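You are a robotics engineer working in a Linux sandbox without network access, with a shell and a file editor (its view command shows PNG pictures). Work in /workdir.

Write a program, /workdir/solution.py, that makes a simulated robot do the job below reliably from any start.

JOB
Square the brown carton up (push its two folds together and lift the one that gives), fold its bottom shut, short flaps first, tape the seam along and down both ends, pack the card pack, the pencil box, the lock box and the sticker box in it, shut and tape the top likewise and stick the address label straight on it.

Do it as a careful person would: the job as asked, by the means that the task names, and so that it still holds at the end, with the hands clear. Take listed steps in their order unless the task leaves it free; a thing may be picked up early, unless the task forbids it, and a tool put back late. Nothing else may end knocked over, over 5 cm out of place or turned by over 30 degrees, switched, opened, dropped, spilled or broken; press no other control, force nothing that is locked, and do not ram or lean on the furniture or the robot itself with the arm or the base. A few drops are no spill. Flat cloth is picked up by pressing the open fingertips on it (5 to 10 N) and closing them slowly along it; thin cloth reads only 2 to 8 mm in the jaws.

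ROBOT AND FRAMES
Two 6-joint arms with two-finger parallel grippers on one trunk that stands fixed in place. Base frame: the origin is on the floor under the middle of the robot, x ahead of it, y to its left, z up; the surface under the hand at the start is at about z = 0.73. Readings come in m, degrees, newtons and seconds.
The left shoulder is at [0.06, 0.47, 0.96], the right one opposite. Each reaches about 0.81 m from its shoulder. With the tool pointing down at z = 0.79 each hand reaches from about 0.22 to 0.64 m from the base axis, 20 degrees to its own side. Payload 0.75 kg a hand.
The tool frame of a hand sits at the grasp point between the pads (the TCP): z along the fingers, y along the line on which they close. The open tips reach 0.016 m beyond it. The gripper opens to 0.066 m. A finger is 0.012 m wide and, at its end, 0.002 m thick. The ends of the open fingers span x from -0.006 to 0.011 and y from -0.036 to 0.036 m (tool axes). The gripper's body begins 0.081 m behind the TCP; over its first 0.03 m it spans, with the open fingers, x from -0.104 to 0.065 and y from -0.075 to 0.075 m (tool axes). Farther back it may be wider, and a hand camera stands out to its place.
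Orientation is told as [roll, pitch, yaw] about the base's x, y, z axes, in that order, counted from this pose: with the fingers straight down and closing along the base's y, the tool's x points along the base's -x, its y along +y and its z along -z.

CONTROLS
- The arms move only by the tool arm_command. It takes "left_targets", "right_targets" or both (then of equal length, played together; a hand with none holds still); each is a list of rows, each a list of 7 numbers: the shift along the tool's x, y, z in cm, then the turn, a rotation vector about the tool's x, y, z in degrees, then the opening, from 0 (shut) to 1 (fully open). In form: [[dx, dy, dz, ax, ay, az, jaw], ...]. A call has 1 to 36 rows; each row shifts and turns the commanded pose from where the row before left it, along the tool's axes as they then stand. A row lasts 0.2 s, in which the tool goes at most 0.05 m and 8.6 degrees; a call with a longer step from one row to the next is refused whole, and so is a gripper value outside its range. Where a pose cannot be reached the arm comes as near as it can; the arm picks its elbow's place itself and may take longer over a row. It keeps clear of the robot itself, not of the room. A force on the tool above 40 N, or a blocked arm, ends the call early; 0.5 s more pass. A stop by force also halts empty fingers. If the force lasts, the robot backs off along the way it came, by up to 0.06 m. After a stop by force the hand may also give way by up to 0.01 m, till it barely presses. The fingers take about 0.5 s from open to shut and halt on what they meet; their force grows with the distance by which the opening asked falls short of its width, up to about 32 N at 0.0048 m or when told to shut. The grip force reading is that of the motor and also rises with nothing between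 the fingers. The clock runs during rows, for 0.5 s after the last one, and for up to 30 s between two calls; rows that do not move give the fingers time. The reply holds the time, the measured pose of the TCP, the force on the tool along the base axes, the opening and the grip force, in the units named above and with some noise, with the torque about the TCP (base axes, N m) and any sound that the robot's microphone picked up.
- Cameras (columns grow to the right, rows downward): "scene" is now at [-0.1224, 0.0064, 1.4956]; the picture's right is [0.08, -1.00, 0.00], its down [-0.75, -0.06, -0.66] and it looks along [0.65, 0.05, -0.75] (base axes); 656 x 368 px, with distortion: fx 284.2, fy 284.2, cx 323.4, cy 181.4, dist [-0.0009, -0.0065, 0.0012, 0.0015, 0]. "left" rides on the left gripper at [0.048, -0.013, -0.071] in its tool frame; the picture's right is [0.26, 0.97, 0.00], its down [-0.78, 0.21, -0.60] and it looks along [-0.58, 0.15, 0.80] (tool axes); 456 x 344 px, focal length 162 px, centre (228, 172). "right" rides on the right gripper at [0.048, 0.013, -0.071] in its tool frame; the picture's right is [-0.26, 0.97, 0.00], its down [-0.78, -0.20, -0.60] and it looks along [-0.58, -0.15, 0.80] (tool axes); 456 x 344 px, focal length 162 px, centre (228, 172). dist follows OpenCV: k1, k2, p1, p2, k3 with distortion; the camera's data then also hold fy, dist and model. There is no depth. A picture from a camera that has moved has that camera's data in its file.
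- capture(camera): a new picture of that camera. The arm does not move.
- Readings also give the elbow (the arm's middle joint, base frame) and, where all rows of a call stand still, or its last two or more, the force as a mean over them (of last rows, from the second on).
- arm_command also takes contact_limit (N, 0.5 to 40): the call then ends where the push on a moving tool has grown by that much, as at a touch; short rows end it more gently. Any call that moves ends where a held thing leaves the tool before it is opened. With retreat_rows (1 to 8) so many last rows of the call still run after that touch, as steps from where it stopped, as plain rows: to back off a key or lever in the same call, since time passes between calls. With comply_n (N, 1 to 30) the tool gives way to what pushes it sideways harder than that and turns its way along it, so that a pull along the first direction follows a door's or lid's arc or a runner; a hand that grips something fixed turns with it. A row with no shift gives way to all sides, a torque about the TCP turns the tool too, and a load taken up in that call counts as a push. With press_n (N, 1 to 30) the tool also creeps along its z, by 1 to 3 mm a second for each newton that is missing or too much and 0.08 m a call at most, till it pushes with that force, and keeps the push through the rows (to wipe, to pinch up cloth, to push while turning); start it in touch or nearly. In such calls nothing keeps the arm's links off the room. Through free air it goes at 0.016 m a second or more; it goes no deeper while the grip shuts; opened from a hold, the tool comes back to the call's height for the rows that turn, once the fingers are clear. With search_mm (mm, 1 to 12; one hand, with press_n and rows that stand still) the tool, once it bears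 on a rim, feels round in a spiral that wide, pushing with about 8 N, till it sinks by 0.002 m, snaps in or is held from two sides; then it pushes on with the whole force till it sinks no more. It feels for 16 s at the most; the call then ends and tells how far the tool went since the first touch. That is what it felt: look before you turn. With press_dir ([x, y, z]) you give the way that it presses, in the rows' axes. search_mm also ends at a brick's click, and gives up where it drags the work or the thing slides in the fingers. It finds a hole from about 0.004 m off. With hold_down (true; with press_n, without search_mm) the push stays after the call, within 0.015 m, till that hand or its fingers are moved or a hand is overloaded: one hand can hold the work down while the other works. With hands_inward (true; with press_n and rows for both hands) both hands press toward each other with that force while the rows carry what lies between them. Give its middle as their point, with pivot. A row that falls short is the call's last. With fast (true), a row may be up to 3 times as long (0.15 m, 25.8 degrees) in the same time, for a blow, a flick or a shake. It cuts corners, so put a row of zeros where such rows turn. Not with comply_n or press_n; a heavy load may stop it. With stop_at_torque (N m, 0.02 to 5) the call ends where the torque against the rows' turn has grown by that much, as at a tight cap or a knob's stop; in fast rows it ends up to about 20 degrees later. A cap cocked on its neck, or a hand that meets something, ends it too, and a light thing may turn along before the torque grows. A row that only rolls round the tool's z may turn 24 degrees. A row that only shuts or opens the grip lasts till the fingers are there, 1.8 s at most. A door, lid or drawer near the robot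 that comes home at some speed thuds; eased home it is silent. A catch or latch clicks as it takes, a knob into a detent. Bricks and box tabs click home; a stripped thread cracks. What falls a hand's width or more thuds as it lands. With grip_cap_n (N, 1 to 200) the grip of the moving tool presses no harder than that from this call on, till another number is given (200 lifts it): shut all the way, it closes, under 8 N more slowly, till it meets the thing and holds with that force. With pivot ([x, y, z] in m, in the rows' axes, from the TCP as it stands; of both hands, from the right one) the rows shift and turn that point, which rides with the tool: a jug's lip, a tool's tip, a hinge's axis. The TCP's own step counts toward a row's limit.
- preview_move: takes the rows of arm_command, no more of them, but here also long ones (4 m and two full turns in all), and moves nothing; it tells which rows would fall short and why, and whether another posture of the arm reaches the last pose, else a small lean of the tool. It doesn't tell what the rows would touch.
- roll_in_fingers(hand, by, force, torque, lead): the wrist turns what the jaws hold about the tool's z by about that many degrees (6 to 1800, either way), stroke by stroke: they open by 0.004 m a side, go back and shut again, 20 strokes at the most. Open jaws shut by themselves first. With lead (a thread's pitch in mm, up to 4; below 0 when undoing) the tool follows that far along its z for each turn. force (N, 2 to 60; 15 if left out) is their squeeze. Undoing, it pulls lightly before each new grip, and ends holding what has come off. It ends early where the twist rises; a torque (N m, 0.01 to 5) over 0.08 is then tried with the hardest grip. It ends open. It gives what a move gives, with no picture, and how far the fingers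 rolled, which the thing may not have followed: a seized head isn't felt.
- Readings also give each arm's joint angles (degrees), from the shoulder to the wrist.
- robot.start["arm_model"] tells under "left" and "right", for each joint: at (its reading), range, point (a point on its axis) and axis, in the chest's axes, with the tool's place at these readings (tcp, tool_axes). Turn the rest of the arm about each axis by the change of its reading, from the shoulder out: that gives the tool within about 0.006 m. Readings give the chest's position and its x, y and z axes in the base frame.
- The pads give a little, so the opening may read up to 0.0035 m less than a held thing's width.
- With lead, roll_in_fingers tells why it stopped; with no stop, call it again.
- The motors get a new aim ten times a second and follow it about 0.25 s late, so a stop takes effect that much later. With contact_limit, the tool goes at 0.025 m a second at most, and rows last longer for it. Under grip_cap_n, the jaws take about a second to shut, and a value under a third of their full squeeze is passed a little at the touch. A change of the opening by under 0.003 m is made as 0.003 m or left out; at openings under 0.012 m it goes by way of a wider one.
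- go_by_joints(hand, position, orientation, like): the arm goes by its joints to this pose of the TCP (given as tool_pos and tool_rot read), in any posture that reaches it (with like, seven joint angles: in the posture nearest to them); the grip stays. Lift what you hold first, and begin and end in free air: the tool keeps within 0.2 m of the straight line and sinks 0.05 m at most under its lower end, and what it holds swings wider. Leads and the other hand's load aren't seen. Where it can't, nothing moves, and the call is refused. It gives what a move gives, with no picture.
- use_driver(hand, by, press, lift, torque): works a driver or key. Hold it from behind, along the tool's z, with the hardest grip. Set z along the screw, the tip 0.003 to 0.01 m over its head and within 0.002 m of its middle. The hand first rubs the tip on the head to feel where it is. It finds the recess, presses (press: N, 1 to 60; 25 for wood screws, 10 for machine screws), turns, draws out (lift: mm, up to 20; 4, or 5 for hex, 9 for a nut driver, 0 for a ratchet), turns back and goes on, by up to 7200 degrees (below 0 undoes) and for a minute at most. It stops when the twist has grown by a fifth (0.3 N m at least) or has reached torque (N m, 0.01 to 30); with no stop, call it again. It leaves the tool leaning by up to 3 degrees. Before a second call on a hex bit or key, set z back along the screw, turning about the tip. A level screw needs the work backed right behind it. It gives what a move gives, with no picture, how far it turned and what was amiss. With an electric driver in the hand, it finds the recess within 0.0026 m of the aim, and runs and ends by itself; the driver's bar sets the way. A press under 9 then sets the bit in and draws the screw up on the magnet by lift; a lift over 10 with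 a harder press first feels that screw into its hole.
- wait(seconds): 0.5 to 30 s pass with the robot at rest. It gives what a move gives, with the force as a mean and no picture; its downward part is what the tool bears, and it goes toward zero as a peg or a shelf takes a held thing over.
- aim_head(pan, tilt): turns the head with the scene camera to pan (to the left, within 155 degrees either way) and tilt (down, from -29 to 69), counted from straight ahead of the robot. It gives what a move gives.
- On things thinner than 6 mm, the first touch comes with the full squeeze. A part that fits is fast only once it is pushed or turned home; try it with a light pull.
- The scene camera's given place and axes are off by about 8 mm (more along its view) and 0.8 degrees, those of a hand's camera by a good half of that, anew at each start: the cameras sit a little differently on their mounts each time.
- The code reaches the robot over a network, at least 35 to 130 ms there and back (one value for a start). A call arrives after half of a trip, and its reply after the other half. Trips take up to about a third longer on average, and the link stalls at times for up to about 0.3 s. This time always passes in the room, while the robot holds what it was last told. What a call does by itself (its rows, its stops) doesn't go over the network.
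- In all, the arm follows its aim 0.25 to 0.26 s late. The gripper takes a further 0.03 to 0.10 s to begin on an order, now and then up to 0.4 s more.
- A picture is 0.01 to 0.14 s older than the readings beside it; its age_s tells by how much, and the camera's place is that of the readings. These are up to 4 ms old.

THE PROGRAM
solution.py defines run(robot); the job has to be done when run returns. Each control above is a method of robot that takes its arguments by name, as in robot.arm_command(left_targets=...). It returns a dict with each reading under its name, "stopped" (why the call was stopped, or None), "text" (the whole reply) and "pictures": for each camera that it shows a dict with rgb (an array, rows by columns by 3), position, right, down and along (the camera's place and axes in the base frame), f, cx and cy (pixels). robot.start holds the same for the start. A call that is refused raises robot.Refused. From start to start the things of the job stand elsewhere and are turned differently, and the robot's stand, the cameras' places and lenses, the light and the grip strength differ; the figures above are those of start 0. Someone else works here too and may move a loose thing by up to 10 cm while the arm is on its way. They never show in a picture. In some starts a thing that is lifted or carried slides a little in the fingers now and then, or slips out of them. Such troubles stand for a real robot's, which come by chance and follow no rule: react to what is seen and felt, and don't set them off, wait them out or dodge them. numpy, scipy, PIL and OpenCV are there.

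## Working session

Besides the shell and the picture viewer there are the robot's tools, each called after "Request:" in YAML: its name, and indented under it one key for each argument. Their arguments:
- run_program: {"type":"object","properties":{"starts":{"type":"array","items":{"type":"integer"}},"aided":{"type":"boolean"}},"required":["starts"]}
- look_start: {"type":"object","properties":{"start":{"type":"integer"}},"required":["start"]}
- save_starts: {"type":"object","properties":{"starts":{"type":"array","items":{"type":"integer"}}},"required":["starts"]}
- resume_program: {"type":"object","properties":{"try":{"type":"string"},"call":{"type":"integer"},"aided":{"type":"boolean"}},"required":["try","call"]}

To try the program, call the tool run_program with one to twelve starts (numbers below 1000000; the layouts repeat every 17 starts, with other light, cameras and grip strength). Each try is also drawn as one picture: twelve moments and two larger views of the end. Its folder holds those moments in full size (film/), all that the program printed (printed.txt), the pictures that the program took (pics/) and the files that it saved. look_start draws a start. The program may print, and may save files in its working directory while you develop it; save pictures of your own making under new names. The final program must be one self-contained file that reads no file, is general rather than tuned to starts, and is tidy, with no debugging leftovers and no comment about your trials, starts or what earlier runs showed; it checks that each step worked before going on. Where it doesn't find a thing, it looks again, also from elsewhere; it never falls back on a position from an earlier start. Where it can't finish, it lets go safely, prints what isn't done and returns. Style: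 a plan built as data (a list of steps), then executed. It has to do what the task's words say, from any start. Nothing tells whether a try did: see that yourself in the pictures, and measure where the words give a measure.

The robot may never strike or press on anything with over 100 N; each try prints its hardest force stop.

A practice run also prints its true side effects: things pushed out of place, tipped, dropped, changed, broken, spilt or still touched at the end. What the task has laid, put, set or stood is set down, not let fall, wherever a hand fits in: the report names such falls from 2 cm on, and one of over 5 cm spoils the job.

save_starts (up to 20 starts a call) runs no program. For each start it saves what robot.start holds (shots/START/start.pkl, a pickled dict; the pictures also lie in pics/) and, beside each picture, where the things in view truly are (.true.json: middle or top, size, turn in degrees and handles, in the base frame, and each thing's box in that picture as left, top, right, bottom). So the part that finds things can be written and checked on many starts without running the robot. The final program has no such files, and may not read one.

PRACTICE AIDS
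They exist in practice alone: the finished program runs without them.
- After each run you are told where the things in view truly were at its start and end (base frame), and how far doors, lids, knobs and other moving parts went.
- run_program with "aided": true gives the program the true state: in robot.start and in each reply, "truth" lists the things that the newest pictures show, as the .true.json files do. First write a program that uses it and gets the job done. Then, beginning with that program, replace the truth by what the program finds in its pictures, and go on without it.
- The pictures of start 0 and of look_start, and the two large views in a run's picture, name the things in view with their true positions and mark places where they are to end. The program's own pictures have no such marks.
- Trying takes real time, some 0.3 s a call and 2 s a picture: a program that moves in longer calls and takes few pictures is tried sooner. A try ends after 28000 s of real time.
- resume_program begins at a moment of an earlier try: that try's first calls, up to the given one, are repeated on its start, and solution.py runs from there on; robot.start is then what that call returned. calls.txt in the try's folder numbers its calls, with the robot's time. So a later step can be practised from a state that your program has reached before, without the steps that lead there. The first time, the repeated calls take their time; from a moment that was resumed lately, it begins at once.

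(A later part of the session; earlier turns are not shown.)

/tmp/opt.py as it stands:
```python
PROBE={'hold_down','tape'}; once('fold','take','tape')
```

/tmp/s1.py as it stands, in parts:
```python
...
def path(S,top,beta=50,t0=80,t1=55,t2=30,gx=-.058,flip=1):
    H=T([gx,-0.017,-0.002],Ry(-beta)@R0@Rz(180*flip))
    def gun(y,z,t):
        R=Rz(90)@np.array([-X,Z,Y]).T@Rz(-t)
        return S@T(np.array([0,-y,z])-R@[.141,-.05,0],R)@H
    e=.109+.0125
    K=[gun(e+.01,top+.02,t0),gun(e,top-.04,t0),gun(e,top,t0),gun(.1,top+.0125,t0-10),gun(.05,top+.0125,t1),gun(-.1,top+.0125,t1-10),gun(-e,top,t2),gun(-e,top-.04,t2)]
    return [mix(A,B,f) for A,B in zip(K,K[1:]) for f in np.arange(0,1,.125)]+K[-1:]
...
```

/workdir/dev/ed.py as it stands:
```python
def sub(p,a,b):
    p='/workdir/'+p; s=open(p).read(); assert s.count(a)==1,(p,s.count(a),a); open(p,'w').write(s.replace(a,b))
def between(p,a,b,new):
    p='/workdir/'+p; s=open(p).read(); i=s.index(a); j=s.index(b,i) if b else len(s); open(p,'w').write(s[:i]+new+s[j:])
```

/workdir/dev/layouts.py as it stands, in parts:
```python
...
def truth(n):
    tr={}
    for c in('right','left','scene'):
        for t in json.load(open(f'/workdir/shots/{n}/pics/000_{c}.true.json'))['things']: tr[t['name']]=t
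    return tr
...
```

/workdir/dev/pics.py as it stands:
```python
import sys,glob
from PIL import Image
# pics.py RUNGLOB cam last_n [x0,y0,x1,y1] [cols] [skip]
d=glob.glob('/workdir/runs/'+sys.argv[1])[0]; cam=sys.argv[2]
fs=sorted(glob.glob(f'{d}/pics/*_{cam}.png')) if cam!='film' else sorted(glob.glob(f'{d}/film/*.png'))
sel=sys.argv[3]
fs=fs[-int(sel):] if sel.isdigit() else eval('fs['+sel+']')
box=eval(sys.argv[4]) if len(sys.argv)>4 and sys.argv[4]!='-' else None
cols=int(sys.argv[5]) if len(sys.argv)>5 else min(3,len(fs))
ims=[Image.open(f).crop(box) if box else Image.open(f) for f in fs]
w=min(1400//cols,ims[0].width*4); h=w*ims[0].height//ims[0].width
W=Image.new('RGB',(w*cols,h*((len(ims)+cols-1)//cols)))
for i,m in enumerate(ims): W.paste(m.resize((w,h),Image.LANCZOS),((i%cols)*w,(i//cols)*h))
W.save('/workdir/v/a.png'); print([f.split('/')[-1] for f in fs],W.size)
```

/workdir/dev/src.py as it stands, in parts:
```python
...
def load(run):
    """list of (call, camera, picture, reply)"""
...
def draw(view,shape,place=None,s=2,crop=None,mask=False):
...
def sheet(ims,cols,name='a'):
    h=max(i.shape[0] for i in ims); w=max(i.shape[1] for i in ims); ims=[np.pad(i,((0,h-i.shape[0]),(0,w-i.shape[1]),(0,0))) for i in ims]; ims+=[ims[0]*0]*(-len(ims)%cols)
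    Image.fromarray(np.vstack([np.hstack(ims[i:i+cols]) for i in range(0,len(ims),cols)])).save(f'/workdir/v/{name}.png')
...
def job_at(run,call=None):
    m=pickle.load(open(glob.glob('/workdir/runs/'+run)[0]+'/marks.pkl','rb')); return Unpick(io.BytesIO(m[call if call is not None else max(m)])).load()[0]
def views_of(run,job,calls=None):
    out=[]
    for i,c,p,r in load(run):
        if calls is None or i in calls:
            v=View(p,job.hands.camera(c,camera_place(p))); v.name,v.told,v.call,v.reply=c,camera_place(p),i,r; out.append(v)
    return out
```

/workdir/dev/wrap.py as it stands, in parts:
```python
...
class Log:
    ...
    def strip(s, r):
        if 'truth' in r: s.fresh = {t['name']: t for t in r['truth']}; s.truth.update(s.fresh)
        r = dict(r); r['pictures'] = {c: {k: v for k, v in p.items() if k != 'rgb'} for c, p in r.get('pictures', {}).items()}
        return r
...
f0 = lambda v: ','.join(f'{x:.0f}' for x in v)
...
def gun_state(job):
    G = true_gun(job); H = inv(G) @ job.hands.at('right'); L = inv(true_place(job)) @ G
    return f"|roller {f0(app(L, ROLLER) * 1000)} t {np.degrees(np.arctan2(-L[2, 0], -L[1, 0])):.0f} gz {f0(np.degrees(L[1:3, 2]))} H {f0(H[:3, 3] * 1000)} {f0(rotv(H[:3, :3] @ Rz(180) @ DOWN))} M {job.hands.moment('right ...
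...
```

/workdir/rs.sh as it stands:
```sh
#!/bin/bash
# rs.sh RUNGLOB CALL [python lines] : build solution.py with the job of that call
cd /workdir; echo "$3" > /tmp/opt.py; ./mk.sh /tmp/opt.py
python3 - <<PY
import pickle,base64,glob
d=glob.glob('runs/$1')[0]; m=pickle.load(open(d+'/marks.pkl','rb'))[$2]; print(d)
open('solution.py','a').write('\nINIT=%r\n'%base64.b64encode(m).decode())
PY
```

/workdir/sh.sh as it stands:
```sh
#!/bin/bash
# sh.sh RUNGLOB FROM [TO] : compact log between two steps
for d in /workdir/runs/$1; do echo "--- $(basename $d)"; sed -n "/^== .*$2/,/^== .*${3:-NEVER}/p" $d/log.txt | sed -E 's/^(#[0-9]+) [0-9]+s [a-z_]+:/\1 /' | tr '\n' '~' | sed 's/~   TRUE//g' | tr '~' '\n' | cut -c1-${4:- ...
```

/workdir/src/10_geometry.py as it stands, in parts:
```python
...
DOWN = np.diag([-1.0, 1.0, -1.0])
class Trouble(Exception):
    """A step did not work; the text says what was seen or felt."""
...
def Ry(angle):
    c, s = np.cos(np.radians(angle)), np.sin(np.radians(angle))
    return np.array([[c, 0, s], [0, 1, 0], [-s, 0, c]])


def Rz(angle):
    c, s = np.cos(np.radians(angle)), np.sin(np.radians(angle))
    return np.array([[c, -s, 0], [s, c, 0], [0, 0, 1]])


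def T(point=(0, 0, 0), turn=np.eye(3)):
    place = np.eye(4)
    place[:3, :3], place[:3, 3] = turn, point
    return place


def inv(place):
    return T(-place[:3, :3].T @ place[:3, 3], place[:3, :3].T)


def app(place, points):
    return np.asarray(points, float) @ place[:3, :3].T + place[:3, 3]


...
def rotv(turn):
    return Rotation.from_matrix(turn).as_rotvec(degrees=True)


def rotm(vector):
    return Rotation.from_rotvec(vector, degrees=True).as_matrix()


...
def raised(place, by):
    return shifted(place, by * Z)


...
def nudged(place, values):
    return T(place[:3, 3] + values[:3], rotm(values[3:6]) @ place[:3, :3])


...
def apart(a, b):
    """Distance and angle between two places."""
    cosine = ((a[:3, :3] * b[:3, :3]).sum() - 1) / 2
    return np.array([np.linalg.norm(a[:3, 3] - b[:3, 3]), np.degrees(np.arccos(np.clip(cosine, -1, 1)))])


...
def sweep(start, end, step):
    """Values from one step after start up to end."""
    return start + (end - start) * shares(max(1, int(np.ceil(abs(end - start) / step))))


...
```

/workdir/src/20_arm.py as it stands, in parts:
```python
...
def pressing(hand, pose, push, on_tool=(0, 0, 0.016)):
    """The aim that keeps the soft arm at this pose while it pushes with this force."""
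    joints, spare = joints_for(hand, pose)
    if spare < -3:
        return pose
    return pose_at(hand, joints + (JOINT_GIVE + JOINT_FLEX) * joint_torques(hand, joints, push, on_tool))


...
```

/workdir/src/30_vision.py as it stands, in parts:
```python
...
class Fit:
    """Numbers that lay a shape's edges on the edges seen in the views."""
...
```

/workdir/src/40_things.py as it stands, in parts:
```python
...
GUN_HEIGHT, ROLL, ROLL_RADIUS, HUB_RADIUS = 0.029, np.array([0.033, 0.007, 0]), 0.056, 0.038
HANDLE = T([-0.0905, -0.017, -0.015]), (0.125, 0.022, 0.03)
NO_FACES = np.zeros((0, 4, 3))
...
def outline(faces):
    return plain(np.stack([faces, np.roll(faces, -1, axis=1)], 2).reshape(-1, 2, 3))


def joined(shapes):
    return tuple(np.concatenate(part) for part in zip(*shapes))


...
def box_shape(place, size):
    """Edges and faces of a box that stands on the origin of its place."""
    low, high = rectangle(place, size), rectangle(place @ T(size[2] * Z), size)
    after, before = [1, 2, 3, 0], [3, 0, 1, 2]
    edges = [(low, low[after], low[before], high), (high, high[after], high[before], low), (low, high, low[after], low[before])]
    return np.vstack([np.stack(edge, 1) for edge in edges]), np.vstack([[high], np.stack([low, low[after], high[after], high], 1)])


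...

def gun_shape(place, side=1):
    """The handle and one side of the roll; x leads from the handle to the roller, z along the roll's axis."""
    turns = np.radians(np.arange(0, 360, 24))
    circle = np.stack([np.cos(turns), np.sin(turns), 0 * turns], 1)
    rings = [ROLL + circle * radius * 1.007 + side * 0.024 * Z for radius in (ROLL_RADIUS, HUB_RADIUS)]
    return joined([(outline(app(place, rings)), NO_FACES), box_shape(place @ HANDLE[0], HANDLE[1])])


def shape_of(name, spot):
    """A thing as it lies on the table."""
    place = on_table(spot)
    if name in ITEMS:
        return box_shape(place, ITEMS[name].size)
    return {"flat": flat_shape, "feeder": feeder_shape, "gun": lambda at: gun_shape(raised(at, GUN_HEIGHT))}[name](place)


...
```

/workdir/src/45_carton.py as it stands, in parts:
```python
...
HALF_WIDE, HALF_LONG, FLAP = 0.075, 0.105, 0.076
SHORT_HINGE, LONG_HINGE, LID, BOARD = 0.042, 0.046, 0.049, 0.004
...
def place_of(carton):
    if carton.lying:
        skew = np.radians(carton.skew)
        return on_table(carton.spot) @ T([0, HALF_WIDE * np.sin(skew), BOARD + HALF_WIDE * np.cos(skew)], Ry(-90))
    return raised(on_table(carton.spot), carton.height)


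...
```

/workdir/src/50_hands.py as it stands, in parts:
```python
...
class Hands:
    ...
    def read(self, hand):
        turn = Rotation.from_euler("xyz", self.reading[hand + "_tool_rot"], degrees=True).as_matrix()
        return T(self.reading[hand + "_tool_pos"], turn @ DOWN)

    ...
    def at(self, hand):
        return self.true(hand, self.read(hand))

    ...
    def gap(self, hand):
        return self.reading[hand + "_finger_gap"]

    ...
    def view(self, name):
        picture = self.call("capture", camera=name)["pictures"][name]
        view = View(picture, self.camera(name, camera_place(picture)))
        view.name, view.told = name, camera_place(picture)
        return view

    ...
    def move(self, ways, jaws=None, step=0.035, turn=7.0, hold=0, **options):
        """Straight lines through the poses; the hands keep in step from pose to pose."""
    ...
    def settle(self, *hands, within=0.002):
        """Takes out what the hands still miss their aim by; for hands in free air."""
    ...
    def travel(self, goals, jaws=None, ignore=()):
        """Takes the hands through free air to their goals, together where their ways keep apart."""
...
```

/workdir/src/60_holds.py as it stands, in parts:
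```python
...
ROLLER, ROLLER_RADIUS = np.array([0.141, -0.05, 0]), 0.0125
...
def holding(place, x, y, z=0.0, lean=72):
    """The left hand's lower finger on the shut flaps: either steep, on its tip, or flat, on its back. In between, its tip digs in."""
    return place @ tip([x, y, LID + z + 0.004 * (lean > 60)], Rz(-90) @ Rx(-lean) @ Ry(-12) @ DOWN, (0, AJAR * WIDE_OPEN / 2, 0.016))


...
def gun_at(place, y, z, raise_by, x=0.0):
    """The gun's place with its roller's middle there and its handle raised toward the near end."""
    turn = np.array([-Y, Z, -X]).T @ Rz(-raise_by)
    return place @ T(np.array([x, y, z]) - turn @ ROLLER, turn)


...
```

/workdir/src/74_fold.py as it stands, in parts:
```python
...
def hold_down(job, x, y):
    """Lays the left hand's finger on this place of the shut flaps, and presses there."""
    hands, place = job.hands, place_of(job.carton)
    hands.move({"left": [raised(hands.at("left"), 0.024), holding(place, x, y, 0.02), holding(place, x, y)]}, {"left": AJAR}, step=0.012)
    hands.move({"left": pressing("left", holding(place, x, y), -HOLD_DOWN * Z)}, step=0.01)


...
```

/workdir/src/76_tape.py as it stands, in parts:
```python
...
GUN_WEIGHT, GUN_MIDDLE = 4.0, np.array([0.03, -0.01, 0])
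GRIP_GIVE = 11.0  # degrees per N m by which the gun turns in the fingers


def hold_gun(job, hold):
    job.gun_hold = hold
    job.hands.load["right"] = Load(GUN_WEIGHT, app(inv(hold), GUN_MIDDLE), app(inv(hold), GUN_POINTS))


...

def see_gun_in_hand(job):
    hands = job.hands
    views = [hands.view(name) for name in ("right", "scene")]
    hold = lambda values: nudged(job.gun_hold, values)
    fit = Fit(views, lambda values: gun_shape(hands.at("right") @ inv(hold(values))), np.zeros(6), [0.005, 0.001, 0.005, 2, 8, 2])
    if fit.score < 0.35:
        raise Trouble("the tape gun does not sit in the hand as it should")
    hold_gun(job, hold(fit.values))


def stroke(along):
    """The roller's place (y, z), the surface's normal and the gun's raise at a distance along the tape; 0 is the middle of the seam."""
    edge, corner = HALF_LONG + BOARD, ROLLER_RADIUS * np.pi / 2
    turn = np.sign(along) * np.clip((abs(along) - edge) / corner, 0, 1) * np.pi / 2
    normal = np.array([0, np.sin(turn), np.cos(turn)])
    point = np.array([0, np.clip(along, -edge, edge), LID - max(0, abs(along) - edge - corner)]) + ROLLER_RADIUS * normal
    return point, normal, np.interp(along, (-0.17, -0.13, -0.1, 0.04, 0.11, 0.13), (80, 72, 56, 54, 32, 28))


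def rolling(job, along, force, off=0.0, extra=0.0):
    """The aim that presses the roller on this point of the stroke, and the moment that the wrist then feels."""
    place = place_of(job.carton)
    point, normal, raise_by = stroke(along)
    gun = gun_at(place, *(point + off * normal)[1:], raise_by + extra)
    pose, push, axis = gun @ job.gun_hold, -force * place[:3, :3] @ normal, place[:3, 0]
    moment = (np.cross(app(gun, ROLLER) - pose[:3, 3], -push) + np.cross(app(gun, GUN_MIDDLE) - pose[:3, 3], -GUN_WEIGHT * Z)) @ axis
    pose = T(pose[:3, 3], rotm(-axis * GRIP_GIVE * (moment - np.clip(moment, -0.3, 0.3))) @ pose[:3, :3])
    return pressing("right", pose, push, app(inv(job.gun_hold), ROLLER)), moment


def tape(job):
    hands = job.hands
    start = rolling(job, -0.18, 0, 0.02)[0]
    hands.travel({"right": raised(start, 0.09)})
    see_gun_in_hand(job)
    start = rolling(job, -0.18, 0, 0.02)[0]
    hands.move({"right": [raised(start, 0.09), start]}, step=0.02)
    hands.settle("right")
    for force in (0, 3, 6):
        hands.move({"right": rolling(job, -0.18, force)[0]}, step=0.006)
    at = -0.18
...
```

Request:
resume_program:
  try: "093_start14"
  call: 155
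  aided: true

```text
start 14: the program ran to its end; ended at 346 s after 58 calls; force stops 0; side effects: parcel gun is still touched; picture: runs/094_start14/film.png
truly, at the start (base frame, m): card pack middle [0.382, 0.125, 0.742], turned -87.0 degrees; brown carton inside top [0.447, -0.075, 0.808], turned -90.0 degrees; pencil box middle [0.55, 0.074, 0.739], turned -6.0 degrees; lock box middle [0.482, 0.229, 0.746], turned 33.0 degrees; sticker box middle [0.477, 0.318, 0.744], turned -27.0 degrees; address label middle [0.63, 0.16, 0.806], turned -90.0 degrees; brown carton front bottom flap middle [0.403, -0.075, 0.732], turned to 0.0 degrees (shut 90.0, open 0.0); brown carton left bottom flap middle [0.407, -0.045, 0.738], turned to 0.0 degrees (shut 90.0, open 0.0); brown carton back bottom flap middle [0.403, -0.225, 0.741], turned to 0.0 degrees (shut 90.0, open 0.0); brown carton left wall middle [0.487, -0.045, 0.738], turned to 2.0 degrees (shut 90.0, open 0.0); brown carton back wall middle [0.487, -0.225, 0.741], turned to 178.0 degrees (shut 90.0, open 0.0); brown carton left top flap middle [0.567, -0.045, 0.738], turned to 0.0 degrees (shut 90.0, open 0.0); brown carton front top flap middle [0.571, -0.075, 0.732], turned to 0.0 degrees (shut 90.0, open 0.0); brown carton back top flap middle [0.571, -0.225, 0.741], turned to 0.0 degrees (shut 90.0, open 0.0)
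truly, at the end (base frame, m): brown carton middle [0.357, -0.167, 0.851], turned -30.0 degrees; card pack middle [0.388, 0.396, 0.742], turned -179.0 degrees; brown carton inside top [0.395, -0.1, 0.891], turned -30.0 degrees; pencil box middle [0.546, 0.396, 0.739], turned -179.0 degrees; lock box middle [0.482, 0.229, 0.746], turned 33.0 degrees; sticker box middle [0.477, 0.318, 0.744], turned -27.0 degrees; address label middle [0.63, 0.16, 0.806], turned -90.0 degrees; red tape gun middle [0.551, -0.185, 1.114], turned -11.0 degrees; brown carton back bottom flap middle [0.42, -0.07, 0.897], turned to 90.2 degrees (shut 90.0, open 0.0); brown carton left bottom flap middle [0.338, -0.069, 0.893], turned to 89.9 degrees (shut 90.0, open 0.0); brown carton back wall middle [0.439, -0.037, 0.851], turned to 92.5 degrees (shut 90.0, open 0.0); brown carton front bottom flap middle [0.376, -0.134, 0.898], turned to 88.9 degrees (shut 90.0, open 0.0); brown carton left wall middle [0.305, -0.048, 0.851], turned to 87.5 degrees (shut 90.0, open 0.0); brown carton right bottom flap middle [0.458, -0.135, 0.893], turned to 89.9 degrees (shut 90.0, open 0.0); brown carton back top flap middle [0.439, -0.038, 0.768], turned to 1.4 degrees (shut 90.0, open 0.0); brown carton left top flap middle [0.305, -0.048, 0.772], turned to -0.6 degrees (shut 90.0, open 0.0)
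truly, parts that move: brown carton front bottom flap turns from 90 (shut) to 0 (open) degrees: 0 at the start, 0 to 90.3 on the way, 88.9 at the end; brown carton left bottom flap turns from 90 (shut) to 0 (open) degrees: 0 at the start, 0 to 111.2 on the way, 89.9 at the end; brown carton back bottom flap turns from 90 (shut) to 0 (open) degrees: 0 at the start, -1.8 to 90.3 on the way, 90.2 at the end; brown carton left wall turns from 90 (shut) to 0 (open) degrees: 2 at the start, 2 to 88.1 on the way, 87.5 at the end; brown carton back wall turns from 90 (shut) to 0 (open) degrees: 178 at the start, 91.9 to 178 on the way, 92.5 at the end; brown carton left top flap turns from 90 (shut) to 0 (open) degrees: 0 at the start, -0.6 to 0 on the way, -0.6 at the end; brown carton front top flap turns from 90 (shut) to 0 (open) degrees: 0 at the start, -3.2 to 4.8 on the way, -1.9 at the end; brown carton back top flap turns from 90 (shut) to 0 (open) degrees: 0 at the start, -2.1 to 5.9 on the way, 1.4 at the end
```

```bash
cd /workdir && ./sh.sh '094*' 'take the' NEVER 260
```

```text
--- 094_start14
== 155 [8] take the tape gun
#156 travel r 460,-503,831 e -1,1,-1 F -1,0,0 g 66.0 | 
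#159 move r 460,-501,799 e -2,1,-3 F -3,2,4 g 66.0 | 
#160 settle r 461,-501,800 e -1,1,-2 F -2,-0,-1 g 66.0 | 
#161 settle r 461,-500,801 e -1,2,-1 F 1,-0,-1 g 66.0 | 
#162 move r 465,-502,757 e 2,-1,0 F -2,1,4 g 66.0 | 
#163 grip r 465,-503,757 e 2,-2,0 F -3,-1,4 g 22.2 | 
#164 move r 464,-503,834 e 1,-2,-3 F 1,-0,-8 g 22.0 |   BBF=90 BTF=5 FBF=87 LBF=90 LW=88 RBF=90 at 406,-99,851 yaw 62 |roller -237,-408,-45 t 12 gz -9,56 H -47,-19,-5 -0,-45,-1 M 0.09
   OWN at 406,-102,62 skew -1 flaps 90,90,90,90
== 165 [9] tape the bottom
#166 travel r 529,-166,1136 e -1,1,3 F -7,-3,-8 g 21.8 | 
#169 move r 530,-163,1046 e -1,0,3 F 0,-0,-2 g 21.8 |   BBF=90 FBF=87 LBF=90 LW=88 RBF=90 at 406,-99,851 yaw 62 |roller 0,-138,8 t 81 gz 1,-1 H -42,-18,-4 -0,-48,-0 M 0.15
#171 settle r 529,-162,1044 e -1,2,0 F 1,-0,-1 g 21.8 | 
#172 settle r 530,-163,1043 e -0,1,0 F -8,-4,-6 g 21.8 | 
#173 move r 517,-159,1036 e 5,-5,-7 F 10,4,-4 g 21.8 |   BBF=90 FBF=87 LBF=90 LW=88 RBF=90 at 406,-99,851 yaw 62 |roller -2,-124,-3 t 82 gz 2,-1 H -43,-18,-4 -1,-48,0 M -0.01
#175 move r 515,-157,1040 e 9,-11,-2 F -2,-4,-6 g 22.2 | rip  BBF=90 FBF=87 LBF=90 LW=88 RBF=90 at 406,-99,851 yaw 62 |roller 2,-125,2 t 80 gz 2,-2 H -42,-17,-4 -2,-48,-3 M -0.92
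#177 move r 518,-160,1045 e 20,-23,4 F 0,-6,-6 g 24.2 |   BBF=90 FBF=87 LBF=90 LW=88 RBF=90 at 402,-101,852 yaw 62 |roller 1,-128,5 t 82 gz -0,-1 H -44,-17,-5 -0,-47,-9 M -1.59
to -0.155 M -1.15
#179 move r 510,-154,1062 e 23,-24,-5 F 13,-1,-3 g 25.3 | rip  BBF=90 FBF=87 LBF=90 LW=88 RBF=90 at 402,-102,853 yaw 62 |roller -10,-126,22 t 80 gz -7,3 H -45,-17,-6 6,-44,-14 M -1.22
to -0.13 M -1.11
#181 move r 495,-144,1084 e 22,-22,-6 F 13,1,-5 g 25.3 | rip  BBF=90 FBF=87 LBF=90 LW=88 RBF=90 at 402,-102,853 yaw 62 |roller -8,-127,45 t 74 gz -4,3 H -45,-17,-6 3,-45,-13 M -1.00
to -0.1 M -0.32
#183 move r 434,-117,1067 e 11,-10,-4 F 8,4,-3 g 22.9 |   BBF=90 FBF=87 LBF=90 LW=88 RBF=90 at 401,-102,853 yaw 62 |roller -5,-124,45 t 54 gz -1,0 H -46,-18,-8 0,-51,-6 M -0.31
to -0.06 M -0.33
#185 move r 390,-88,1079 e 5,-1,8 F 4,4,2 g 23.3 | rip  BBF=90 FBF=89 LBF=90 LW=88 RBF=90 at 402,-101,851 yaw 60 |roller 4,-81,61 t 51 gz -4,-0 H -47,-18,-8 -0,-49,-8 M -0.30
to -0.015 M -0.34
#187 move r 348,-66,1078 e 4,-1,7 F 3,3,2 g 23.3 | rip, rip  BBF=90 FBF=89 LBF=90 LW=88 RBF=90 at 402,-101,851 yaw 60 |roller 2,-34,62 t 50 gz -4,-0 H -46,-18,-8 -0,-49,-8 M -0.21
#189 move l 380,-13,913 e -1,1,-1 F 1,0,3 g 8.8 |   BBF=90 BTF=4 FBF=89 LBF=90 LW=88 RBF=90 at 402,-102,893 yaw 61 |roller 2,-34,62 t 50 gz -4,-0 H -46,-19,-8 -0,-49,-8 M -0.26
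#191 move l 381,-12,910 e 9,-7,37 F -3,-1,22 g 4.6 |   BBF=90 BTF=4 FBF=89 LBF=90 LW=88 RBF=90 at 402,-102,893 yaw 62 |roller 3,-34,62 t 50 gz -3,-1 H -46,-19,-8 -1,-50,-8 M -0.28
to 0.04 M -0.35
#193 move r 297,-39,1077 e 4,-1,8 F -0,-5,-1 g 23.3 | rip, rip  BBF=90 BTF=4 FBF=89 LBF=90 LW=88 RBF=90 at 402,-101,893 yaw 61 |roller 2,24,60 t 51 gz -4,-1 H -46,-18,-9 -0,-50,-7 M -0.25
to 0.105 M -0.64
#195 move r 193,16,1038 e 6,0,10 F 2,-6,2 g 23.1 | rip, rip, rip, rip  BBF=90 BTF=4 FBF=89 LBF=90 LW=88 RBF=90 at 402,-101,893 yaw 61 |roller 1,93,61 t 32 gz -4,-1 H -47,-20,-10 -2,-51,-8 M -0.80
to 0.13 M 1.06
#197 move r 184,26,1014 e 1,-1,-2 F 1,-7,-4 g 22.0 |   BBF=90 BTF=4 FBF=89 LBF=90 LW=88 RBF=90 at 402,-101,893 yaw 61 |roller 2,80,73 t 19 gz -3,-1 H -47,-20,-10 -0,-51,-1 M 0.51
to 0.155 M 1.06
#199 move r 183,29,997 e 1,2,6 F -0,1,3 g 22.0 | rip  BBF=90 BTF=4 FBF=89 LBF=90 LW=88 RBF=90 at 402,-101,893 yaw 61 |roller 5,80,61 t 17 gz -4,-1 H -47,-20,-10 -0,-50,-1 M -0.56
to 0.18 M 1.06
#201 move r 183,28,974 e 1,2,10 F -0,1,4 g 23.5 | rip  BBF=90 BTF=4 FBF=89 LBF=90 LW=88 RBF=90 at 402,-101,893 yaw 61 |roller 3,70,60 t 10 gz -3,0 H -48,-19,-9 -2,-49,-8 M -1.00
#203 move r 194,23,997 e -0,3,11 F -2,6,3 g 24.0 |   BBF=90 BTF=4 FBF=89 LBF=90 LW=88 RBF=90 at 402,-101,893 yaw 61 |roller 5,66,61 t 17 gz -5,2 H -48,-19,-9 -0,-48,-10 M -1.14
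#205 move r 213,12,1017 e 1,3,12 F -1,6,3 g 24.0 |   BBF=90 BTF=4 FBF=89 LBF=90 LW=88 RBF=90 at 402,-101,893 yaw 61 |roller 5,57,59 t 24 gz -5,2 H -48,-19,-9 0,-48,-10 M -1.06
#207 move r 199,15,1116 e -1,1,-5 F -1,2,-8 g 22.4 | rip  BBF=90 BTF=4 FBF=89 LBF=90 LW=88 RBF=90 at 402,-101,893 yaw 61 |roller -12,150,89 t 57 gz 0,-0 H -50,-21,-11 0,-46,3 M 0.24
#209 move l 384,-8,969 e -1,-0,-4 F -0,-0,-3 g 8.8 |   BBF=90 FBF=89 LBF=90 LW=88 RBF=90 at 398,-102,893 yaw 61 |roller -10,147,89 t 57 gz 0,-0 H -50,-21,-11 0,-46,2 M 0.18
#211 travel r 530,-168,1166 e 0,-4,3 F -7,-4,-10 g 21.8 | snap  BBF=90 FBF=89 LBF=90 LW=88 RBF=90 at 398,-102,893 yaw 61 |roller 11,-150,115 t 81 gz -1,-3 H -55,-18,-8 1,-50,-0 M 0.05
   OWN at 406,-102,62 skew -1 flaps 90,90,90,90
real 160
```

```bash
cd /workdir; python3 dev/pics.py '094*' scene '[4,6,8,12,14,16,-2].__class__ and slice(4,None,3)' '(230,20,450,250)' 4
```

```text
['201_scene.png', '209_scene.png', '215_scene.png', '221_scene.png', '227_scene.png', '233_scene.png', '239_scene.png', '244_scene.png'] (1400, 730)
```

View /workdir/v/a.png

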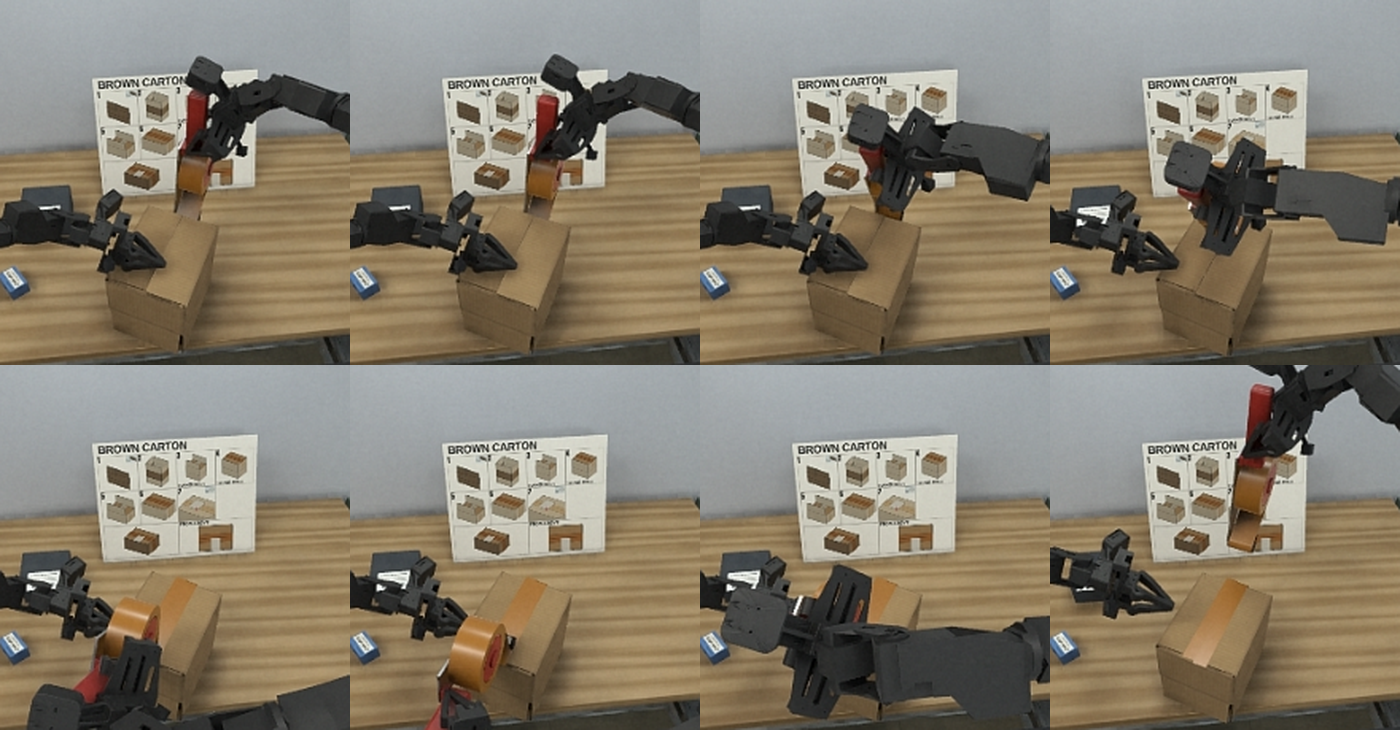

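```bash
cd /workdir && sed -n '/^class Fit/,$p' src/30_vision.py; cat > dev/g2.py <<'E'
import sys; sys.path.insert(0,'/workdir/dev')
from src import *
job=job_at('094*',165); hands=job.hands
V=[v for v in views_of('094*',job) if v.name=='right']; allv=views_of('094*',job)
k=[i for i,v in enumerate(allv) if v.name=='right'][-1]; views=allv[k:k+2]; hands.reading=views[0].reply
hold=lambda values: nudged(job.gun_hold, values); shape=lambda values: gun_shape(hands.at("right") @ inv(hold(values)))
fit=Fit(views,shape,np.zeros(6),[0.005, 0.001, 0.005, 2, 8, 2]); H=hold(fit.values); print(fit.score,fit.seen,H[:3,3]*1000,rotv(H[:3,:3]@Rz(180)@DOWN))
G=hands.at('right')@inv(H); print(G[:3,3],[t for t in views[1].reply['truth'] if 'gun' in t['name']])
sheet([draw(views[0],shape(fit.values),s=2),draw(views[1],shape(fit.values),s=5,crop=(320,0,430,137))],2)
E
python3 dev/g2.py
```

```text
class Fit:
    """Numbers that lay a shape's edges on the edges seen in the views."""

    def __init__(self, views, shape, guess, spread, places=None, start=None, rounds=3):
        self.views, self.shape = views, shape
        self.places = places or (lambda values: [view.place for view in views])
        self.guess, self.spread = np.array(guess, float), np.array(spread, float)
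        self.values, self.score, self.seen, self.doubt = self.guess if start is None else start, 0.0, 0, self.spread
        for narrow in (1.0, 0.35) if start is None else ():
            self.search(narrow)
        for _ in range(rounds):
            self.refine()

    def cut(self):
        shape = self.shape(self.values)
        return [(k, pieces) for k, place in enumerate(self.places(self.values))
                for pieces in [Pieces(self.views[k], shape, place)] if len(pieces.edge)]

    def slopes(self, parts):
        def shifts(values):
            edges, places = self.shape(values)[0], self.places(values)
            return np.concatenate([pieces.shift(edges, places[k]) for k, pieces in parts])

        here = shifts(self.values)
        return here, np.array([(shifts(self.values + step) - here) * 20 for step in np.diag(self.spread / 20)]).T

    def search(self, narrow):
        parts = self.cut()
        if not parts:
            return
        for _, pieces in parts:
            pieces.look(1)
        here, slopes = self.slopes(parts)
        reach = int(np.clip(2.5 * narrow * np.percentile(np.linalg.norm(slopes, axis=1), 85), 5, 70))
        for _, pieces in parts:
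            pieces.look(reach)
        strength = np.concatenate([np.where(pieces.hidden, 0.4, pieces.strength) for _, pieces in parts])
        random = np.random.default_rng(0)
        rows, start = np.arange(len(here)), (self.values - self.guess) / self.spread
        best, width = np.zeros((1, len(start))), narrow
        for blur in np.geomspace(max(reach / 10, 1), 0.7, 6):
            soft = gaussian_filter1d(maximum_filter1d(strength, 1 + 2 * int(blur / 1.5), axis=1), blur, axis=1)
            soft[:, [0, -1]] = 0.25
            tries = best[random.integers(len(best), size=3000)]
            tries = np.vstack([best, tries + random.normal(size=tries.shape) * width * (random.random(tries.shape) < 0.7)])
            at = np.clip(np.rint(tries @ slopes.T + here + reach), 0, 2 * reach).astype(int)
            merit = soft[rows, at].sum(1) - 0.25 * ((tries + start) ** 2).sum(1)
            best, width = tries[np.argsort(-merit)[:40]], width * 0.55
        self.values = self.values + best[0] * self.spread

    def refine(self):
        parts = self.parts = self.cut()
        if not parts:
            return
        for _, pieces in parts:
            pieces.nearest_edges()
        here, slopes = self.slopes(parts)
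        wanted = np.concatenate([pieces.found for _, pieces in parts]) - here
        trust = np.concatenate([pieces.trust for _, pieces in parts])
        start, step = (self.values - self.guess) / self.spread, np.zeros(len(self.guess))
        for _ in range(6):
            miss = wanted - slopes @ step
            weight = trust / (1 + (miss / 0.9) ** 2)
            normal = slopes.T @ (slopes * weight[:, None]) + np.eye(len(step))
            step = np.linalg.solve(normal, slopes.T @ (weight * wanted) - start)
        self.values = self.values + step * self.spread
        self.doubt = np.sqrt(np.diag(np.linalg.inv(normal))) * self.spread
        shown = ~np.concatenate([pieces.hidden[:, 4] for _, pieces in parts])
        self.seen = int(shown.sum())
        self.score = float((trust * np.exp(-(miss / 1.6) ** 2)).sum() / (self.seen + 2))


0.5931486890678225 39 [-50.262 -19.41   -4.862] [  0.511 -46.835  -1.947]
[ 0.555 -0.179  1.091] [{'name': 'red tape gun', 'centre': [0.552, -0.177, 1.097], 'size': [0.307, 0.125, 0.058], 'yaw': 8.0, 'tilt': 97, 'foot_top_z': [0.933, 1.262], 'handles': [[0.517, -0.172, 1.185]]}]
```

View /workdir/v/a.png

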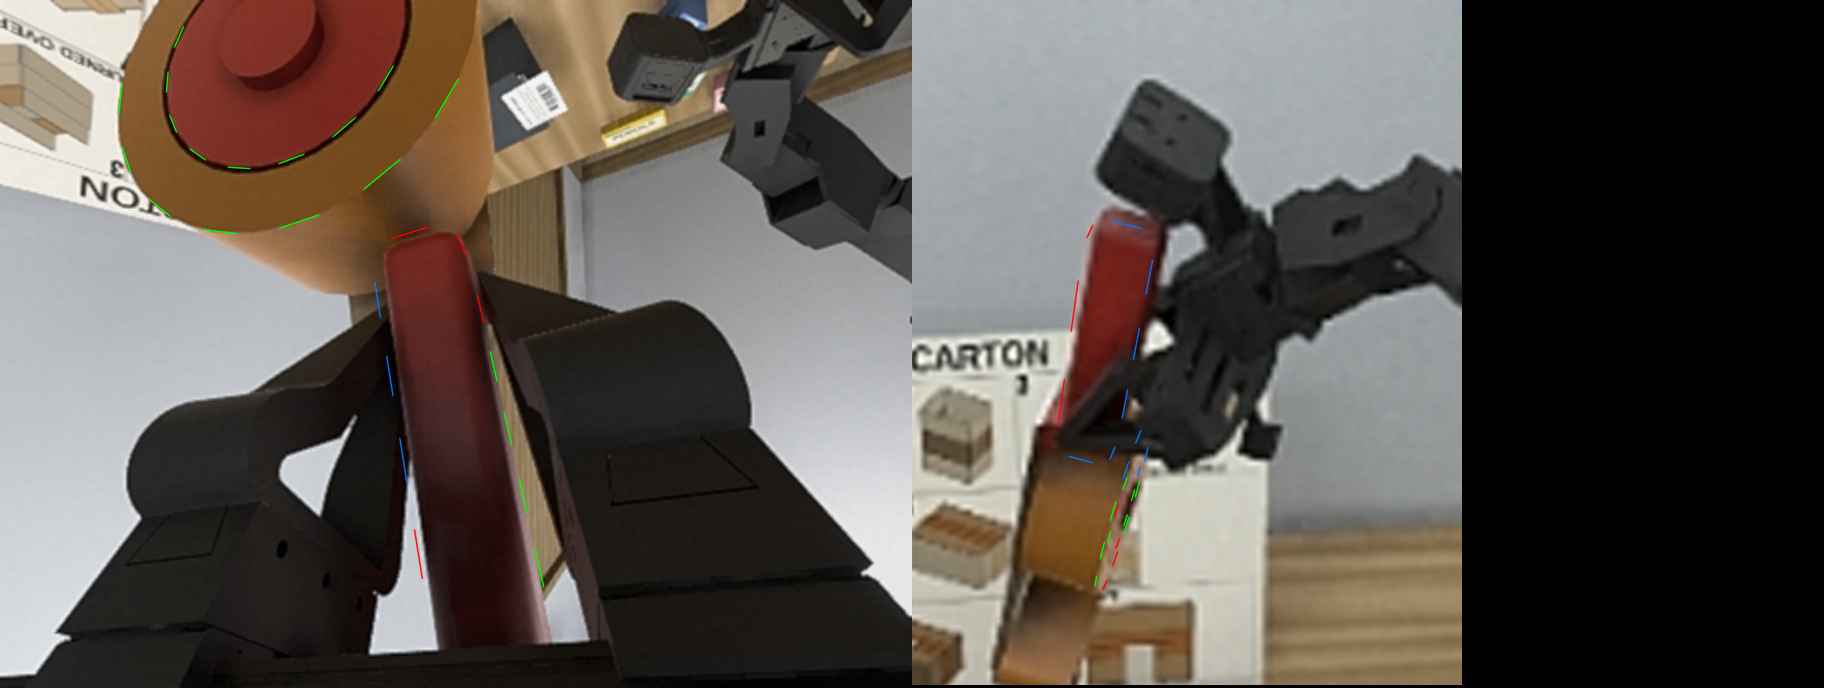

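```bash
cd /workdir && python3 - <<'E'
exec(open('/workdir/dev/ed.py').read())
sub('src/76_tape.py','''GRIP_GIVE = 11.0  # degrees per N m by which the gun turns in the fingers
''','''ROLLING_FORCE, END_WALL = 6.2, HALF_LONG + BOARD
Face = namedtuple("Face", "normal level along raises")  # raises: the handle's angle at places along the face
FAR_WALL = Face(-Y, END_WALL, Z, ((0, 0.04), (82, 78)))
TOP = Face(Z, LID, Y, ((-0.1, 0.03, 0.1), (56, 52, 38)))
NEAR_WALL = Face(Y, END_WALL, Z, ((0, 0.04), (28, 30)))
''')
between('src/76_tape.py','def see_gun_in_hand',None,'''def see_gun_in_hand(job):
    hands = job.hands
    views = [hands.view(name) for name in ("right", "scene")]
    hold = lambda values: nudged(job.gun_hold, values)
    fit = Fit(views, lambda values: roll_shape(hands.at("right") @ inv(hold(values))), np.zeros(6), [0.005, 0.001, 0.005, 1, 8, 1])
    if fit.score < 0.35:
        raise Trouble("the tape gun does not sit in the hand as it should")
    hold_gun(job, hold(fit.values))


class Roller:
    """Rolls the gun over the carton with a steady force, which the wrist's moment tells."""

    def __init__(self, job):
        self.job, self.hands, self.place = job, job.hands, place_of(job.carton)
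        self.gap = job.hands.gap("right")

    def moment(self):
        arm = self.hands.at("right")[:3, :3] @ self.hands.load["right"].middle
        return (self.hands.moment("right") - np.cross(arm, -GUN_WEIGHT * Z)) @ self.place[:3, 0]

    def hold(self):
        """Under load the handle turns between the fingers, and prises them apart."""
        turn = np.interp(self.hands.gap("right") - self.gap, (0, 0.0012, 0.0035, 0.006), (0, 7, 13.5, 19))
        held = self.job.gun_hold
        return T(held[:3, 3], rotm(Ry(-24) @ Z * turn * (1 if self.moment() > 0.25 else -1)) @ held[:3, :3])

    def middle(self):
        return app(inv(self.place) @ self.hands.at("right") @ inv(self.hold()), ROLLER)

    def force(self, face):
        return self.moment() / np.cross(self.middle() - app(inv(self.place), self.hands.at("right")[:3, 3]), face.normal)[0]

    def pose(self, face, station, off, more=0.0):
        """The hand's pose with the roller this far off a face and the handle raised so much more than usual."""
        point = (face.level + ROLLER_RADIUS + off) * face.normal + station * face.along
        return gun_at(self.place, *point[1:], np.interp(station, *face.raises) + more) @ self.hold()

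    def press(self, face, station, force, more=0.0):
        off = np.clip(self.middle() @ face.normal - face.level - ROLLER_RADIUS, -0.014, 0.02)
        push, roller = -force * self.place[:3, :3] @ face.normal, app(inv(self.hold()), ROLLER)
        self.hands.move({"right": pressing("right", self.pose(face, station, off, more), push, roller)}, step=0.008, turn=4)

    def roll(self, face, *turning_points):
        """Goes on from each station only when the tape is pressed on there."""
        stations, asked = [turning_points[0]], 4.0
        for start, end in zip(turning_points, turning_points[1:]):
            stations += sweep(start, end, STRIDE)
        for station in stations:
            for _ in range(7 if station == stations[0] else 3):
                self.press(face, station, asked)
                felt = self.force(face)
                asked = np.clip(asked + np.clip(0.6 * (ROLLING_FORCE - felt), -2, 1), 3, 10)
                if felt > ROLLING_FORCE - 0.9:
                    break


STRIDE = 0.012


def brace(job, x, y, face):
    """The left hand holds the carton down, and against the roller's push on this face."""
    place = place_of(job.carton)
    job.hands.move({"left": pressing("left", holding(place, x, y), 2.5 * place[:3, :3] @ face.normal - 16 * Z)}, step=0.01)


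def tape(job):
    hands, low, high, end = job.hands, LID - 0.06, LID - 0.005, END_WALL - 0.004
    hands.travel({"right": raised(Roller(job).pose(FAR_WALL, low, 0.025), 0.1)})
    see_gun_in_hand(job)
    roller = Roller(job)
    hands.move({"right": [raised(roller.pose(FAR_WALL, low, 0.025), 0.1), roller.pose(FAR_WALL, low, 0.015)]}, step=0.02)
    hands.settle("right", within=0.003)
    brace(job, -0.018, 0.04, FAR_WALL)
    roller.roll(FAR_WALL, low, high)
    hands.move({"right": [roller.pose(FAR_WALL, high, 0.012), roller.pose(FAR_WALL, LID + 0.022, 0.01), roller.pose(TOP, -end, 0.008)]}, step=0.01, turn=4)
    brace(job, -0.018, 0.04, TOP)
    roller.roll(TOP, 0.012 - end, -end, -0.02)
    hold_down(job, 0.052, 0.06)
    roller.roll(TOP, -0.01, end)
    hands.move({"right": [roller.pose(TOP, end + 0.004, 0.004), roller.pose(NEAR_WALL, LID + 0.016, 0.008), roller.pose(NEAR_WALL, high, 0.01)]}, step=0.01, turn=4)
    brace(job, 0.052, 0.06, NEAR_WALL)
    roller.roll(NEAR_WALL, high - 0.012, high, low)
    for more in (8, 16, 24):
        roller.press(NEAR_WALL, low, 3, more)
    hands.move({"right": [roller.pose(NEAR_WALL, low, 0.02, 24), roller.pose(NEAR_WALL, LID + 0.05, 0.02, 30)]}, step=0.012)
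    hands.move({"left": holding(place_of(job.carton), 0.06, 0.06, 0.06)})
    hands.travel({"right": raised(roller.pose(FAR_WALL, low, 0.025), 0.12)})
    hands.view("scene")


''')
between('src/40_things.py','def gun_shape','def shape_of','''def roll_shape(place):
    """The upper side of the gun's roll; the gun's x leads from the handle to the roller, its z along the roll's axis."""
    turns = np.radians(np.arange(0, 360, 24))
    circle = np.stack([np.cos(turns), np.sin(turns), 0 * turns], 1)
    return outline(app(place, [ROLL + circle * radius * 1.007 + 0.024 * Z for radius in (ROLL_RADIUS, HUB_RADIUS)])), NO_FACES


def gun_shape(place):
    return joined([roll_shape(place), box_shape(place @ HANDLE[0], HANDLE[1])])


''')
E
grep -n "def sweep" -A4 src/10_geometry.py; grep -n "gun_shape(" src/*.py
cat > dev/b2.py <<'E'
_press=Roller.press
def press(s,face,station,force,more=0.0):
    global PROBE
    out=sys.stdout; sys.stdout=io.StringIO(); n=len(s.hands.heard)
    try: _press(s,face,station,force,more)
    finally: txt=sys.stdout.getvalue(); sys.stdout=out
    tr=''
    if TRUTH:
        LOG.capture(camera='scene')
        if 'red tape gun' in LOG.fresh: tr=gun_state(s.job).split('gz')[0]+f0(np.array(LOG.truth['brown carton inside']['top'])*1000)
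    print(f"#{LOG.n} {'FTN'[[FAR_WALL,TOP,NEAR_WALL].index(face) if 0 else int(face.normal[1])+1]}{station*1000:.0f} ask {force:.1f} f {s.force(face):.1f} g {s.hands.gap('right')*1000:.1f} est {f0(s.middle()*1000)} {tr} {s.hands.heard[n:].strip()}", *[l for l in txt.split('\n') if 'STOP' in l or 'SHORT' in l])
Roller.press=press; TRUTH=True
E
./rs.sh 094_start14 165 "$(cat dev/b2.py); once('fold','take','tape')"
```

```text
126:def sweep(start, end, step):
127-    """Values from one step after start up to end."""
128-    return start + (end - start) * shares(max(1, int(np.ceil(abs(end - start) / step))))
129-
130-
src/40_things.py:72:def gun_shape(place):
src/40_things.py:81:    return {"flat": flat_shape, "feeder": feeder_shape, "gun": lambda at: gun_shape(raised(at, GUN_HEIGHT))}[name](place)
runs/094_start14
```

Request:
resume_program:
  try: "094_start14"
  call: 165
  aided: true

```text
start 14: the program ran to its end; ended at 311 s after 23 calls; force stops 0; side effects: parcel gun is still touched; parcel back bottom is still touched; picture: runs/095_start14/film.png
truly, at the start (base frame, m): card pack middle [0.382, 0.125, 0.742], turned -87.0 degrees; brown carton inside top [0.447, -0.075, 0.808], turned -90.0 degrees; pencil box middle [0.55, 0.074, 0.739], turned -6.0 degrees; lock box middle [0.482, 0.229, 0.746], turned 33.0 degrees; sticker box middle [0.477, 0.318, 0.744], turned -27.0 degrees; address label middle [0.63, 0.16, 0.806], turned -90.0 degrees; brown carton front bottom flap middle [0.403, -0.075, 0.732], turned to 0.0 degrees (shut 90.0, open 0.0); brown carton left bottom flap middle [0.407, -0.045, 0.738], turned to 0.0 degrees (shut 90.0, open 0.0); brown carton back bottom flap middle [0.403, -0.225, 0.741],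 turned to 0.0 degrees (shut 90.0, open 0.0); brown carton left wall middle [0.487, -0.045, 0.738], turned to 2.0 degrees (shut 90.0, open 0.0); brown carton back wall middle [0.487, -0.225, 0.741], turned to 178.0 degrees (shut 90.0, open 0.0); brown carton left top flap middle [0.567, -0.045, 0.738], turned to 0.0 degrees (shut 90.0, open 0.0); brown carton front top flap middle [0.571, -0.075, 0.732], turned to 0.0 degrees (shut 90.0, open 0.0); brown carton back top flap middle [0.571, -0.225, 0.741], turned to 0.0 degrees (shut 90.0, open 0.0)
truly, at the end (base frame, m): brown carton middle [0.367, -0.166, 0.852], turned -28.0 degrees; card pack middle [0.388, 0.396, 0.742], turned -179.0 degrees; brown carton inside top [0.403, -0.098, 0.891], turned -28.0 degrees; pencil box middle [0.546, 0.396, 0.739], turned -179.0 degrees; lock box middle [0.482, 0.229, 0.746], turned 33.0 degrees; sticker box middle [0.477, 0.318, 0.744], turned -27.0 degrees; address label middle [0.63, 0.16, 0.806], turned -90.0 degrees; brown carton left bottom flap middle [0.344, -0.068, 0.893], turned to 90.0 degrees (shut 90.0, open 0.0); brown carton front bottom flap middle [0.385, -0.132, 0.899], turned to 87.1 degrees (shut 90.0, open 0.0); brown carton back bottom flap middle [0.427, -0.067, 0.897], turned to 90.3 degrees (shut 90.0, open 0.0); red tape gun middle [0.46, -0.13, 1.065], turned -18.0 degrees; brown carton left wall middle [0.311, -0.049, 0.851], turned to 87.5 degrees (shut 90.0, open 0.0); brown carton right bottom flap middle [0.467, -0.13, 0.893], turned to 90.0 degrees (shut 90.0, open 0.0); brown carton left top flap middle [0.311, -0.049, 0.771], turned to -0.6 degrees (shut 90.0, open 0.0); brown carton front top flap middle [0.367, -0.167, 0.768], turned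 to -1.5 degrees (shut 90.0, open 0.0); label feeder middle [0.683, 0.16, 0.767], turned -90.0 degrees
truly, parts that move: brown carton front bottom flap turns from 90 (shut) to 0 (open) degrees: 0 at the start, 0 to 87.1 on the way, 87.1 at the end; brown carton left bottom flap turns from 90 (shut) to 0 (open) degrees: 0 at the start, 0 to 90 on the way, 90 at the end; brown carton back bottom flap turns from 90 (shut) to 0 (open) degrees: 0 at the start, 0 to 90.3 on the way, 90.3 at the end; brown carton left wall turns from 90 (shut) to 0 (open) degrees: 2 at the start, 2 to 87.5 on the way, 87.5 at the end; brown carton back wall turns from 90 (shut) to 0 (open) degrees: 178 at the start, 178 to 178 on the way, 178 at the end; brown carton left top flap turns from 90 (shut) to 0 (open) degrees: 0 at the start, -0.6 to 0 on the way, -0.6 at the end; brown carton front top flap turns from 90 (shut) to 0 (open) degrees: 0 at the start, -1.9 to 0 on the way, -1.5 at the end; brown carton back top flap turns from 90 (shut) to 0 (open) degrees: 0 at the start, 0 to 0 on the way, 0 at the end
```

```bash
cd /workdir && ./sh.sh '095*' 'tape the' NEVER 130
```

```text
--- 095_start14
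== 165 [9] tape the bottom
#166 travel r 539,-171,1137 e -1,1,2 F -7,-3,-7 g 21.8 | 
#169 move r 533,-166,1035 e 1,-1,1 F 2,1,-3 g 21.8 | 
#170 move l 374,-81,913 e 12,-9,51 F 8,-7,23 g 4.4 | 
#172 F-11 ask 4.0 f 3.0 g 22.0 est 4,-130,-11 |roller 3,-126,-4 t 84 404,-97,891 
#174 F-11 ask 5.0 f 4.4 g 22.0 est 3,-123,-17 |roller 6,-124,-10 t 84 404,-97,891 
#176 F-11 ask 6.0 f 4.8 g 22.4 est 2,-125,-17 |roller 4,-126,-12 t 82 404,-97,891 
#178 F-11 ask 6.8 f 7.1 g 23.3 est 4,-130,-11 |roller 6,-124,-6 t 82 403,-97,891 
#180 F0 ask 6.3 f 7.2 g 23.5 est 4,-129,1 |roller 6,-126,7 t 84 403,-98,891 rip
#182 F11 ask 5.7 f 5.4 g 23.8 est 1,-130,5 |roller 2,-125,11 t 84 402,-98,892 
#184 F22 ask 6.2 f 5.9 g 23.8 est 2,-129,16 |roller 2,-126,22 t 83 402,-98,892 
#186 F33 ask 6.3 f 6.1 g 23.8 est 1,-129,29 |roller 1,-125,34 t 83 401,-98,892 rip
#187 move r 431,-108,1099 e 1,2,2 F 6,6,-0 g 22.0 | rip
#188 move l 374,-81,914 e 16,-5,45 F 3,-1,20 g 5.1 | 
Traceback (most recent call last):
  File "solution.py", line 1950, in run
    try: (resumed if INIT else _run)(LOG)
         


























^^^^^
  File "solution.py", line 1946, in resumed
    else: carry_out(job, step)
          








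^^^^^^^^^^^
  File "solution.py", line 1844, in carry_out
    PLAN[at].action(job)
    














^^^^^
  File "solution.py", line 1959, in action
    try: step.action(job)
         










^^^^^
  File "solution.py", line 1937, in action
    print(f'== {LOG.n} [{k}] {step.name}'); step.action(job)
                                            










^^^^^
  File "solution.py", line 1807, in tape
    roller.roll(TOP, 0.012 - end, -end, -0.02)
    










^^^^^^^^^^^^^^^^^^^^^^^^^^^^^^^
  File "solution.py", line 1777, in roll
    stations += sweep(start, end, STRIDE)
ValueError: non-broadcastable output operand with shape (1,) doesn't match the broadcast shape (8,)
real 54
```

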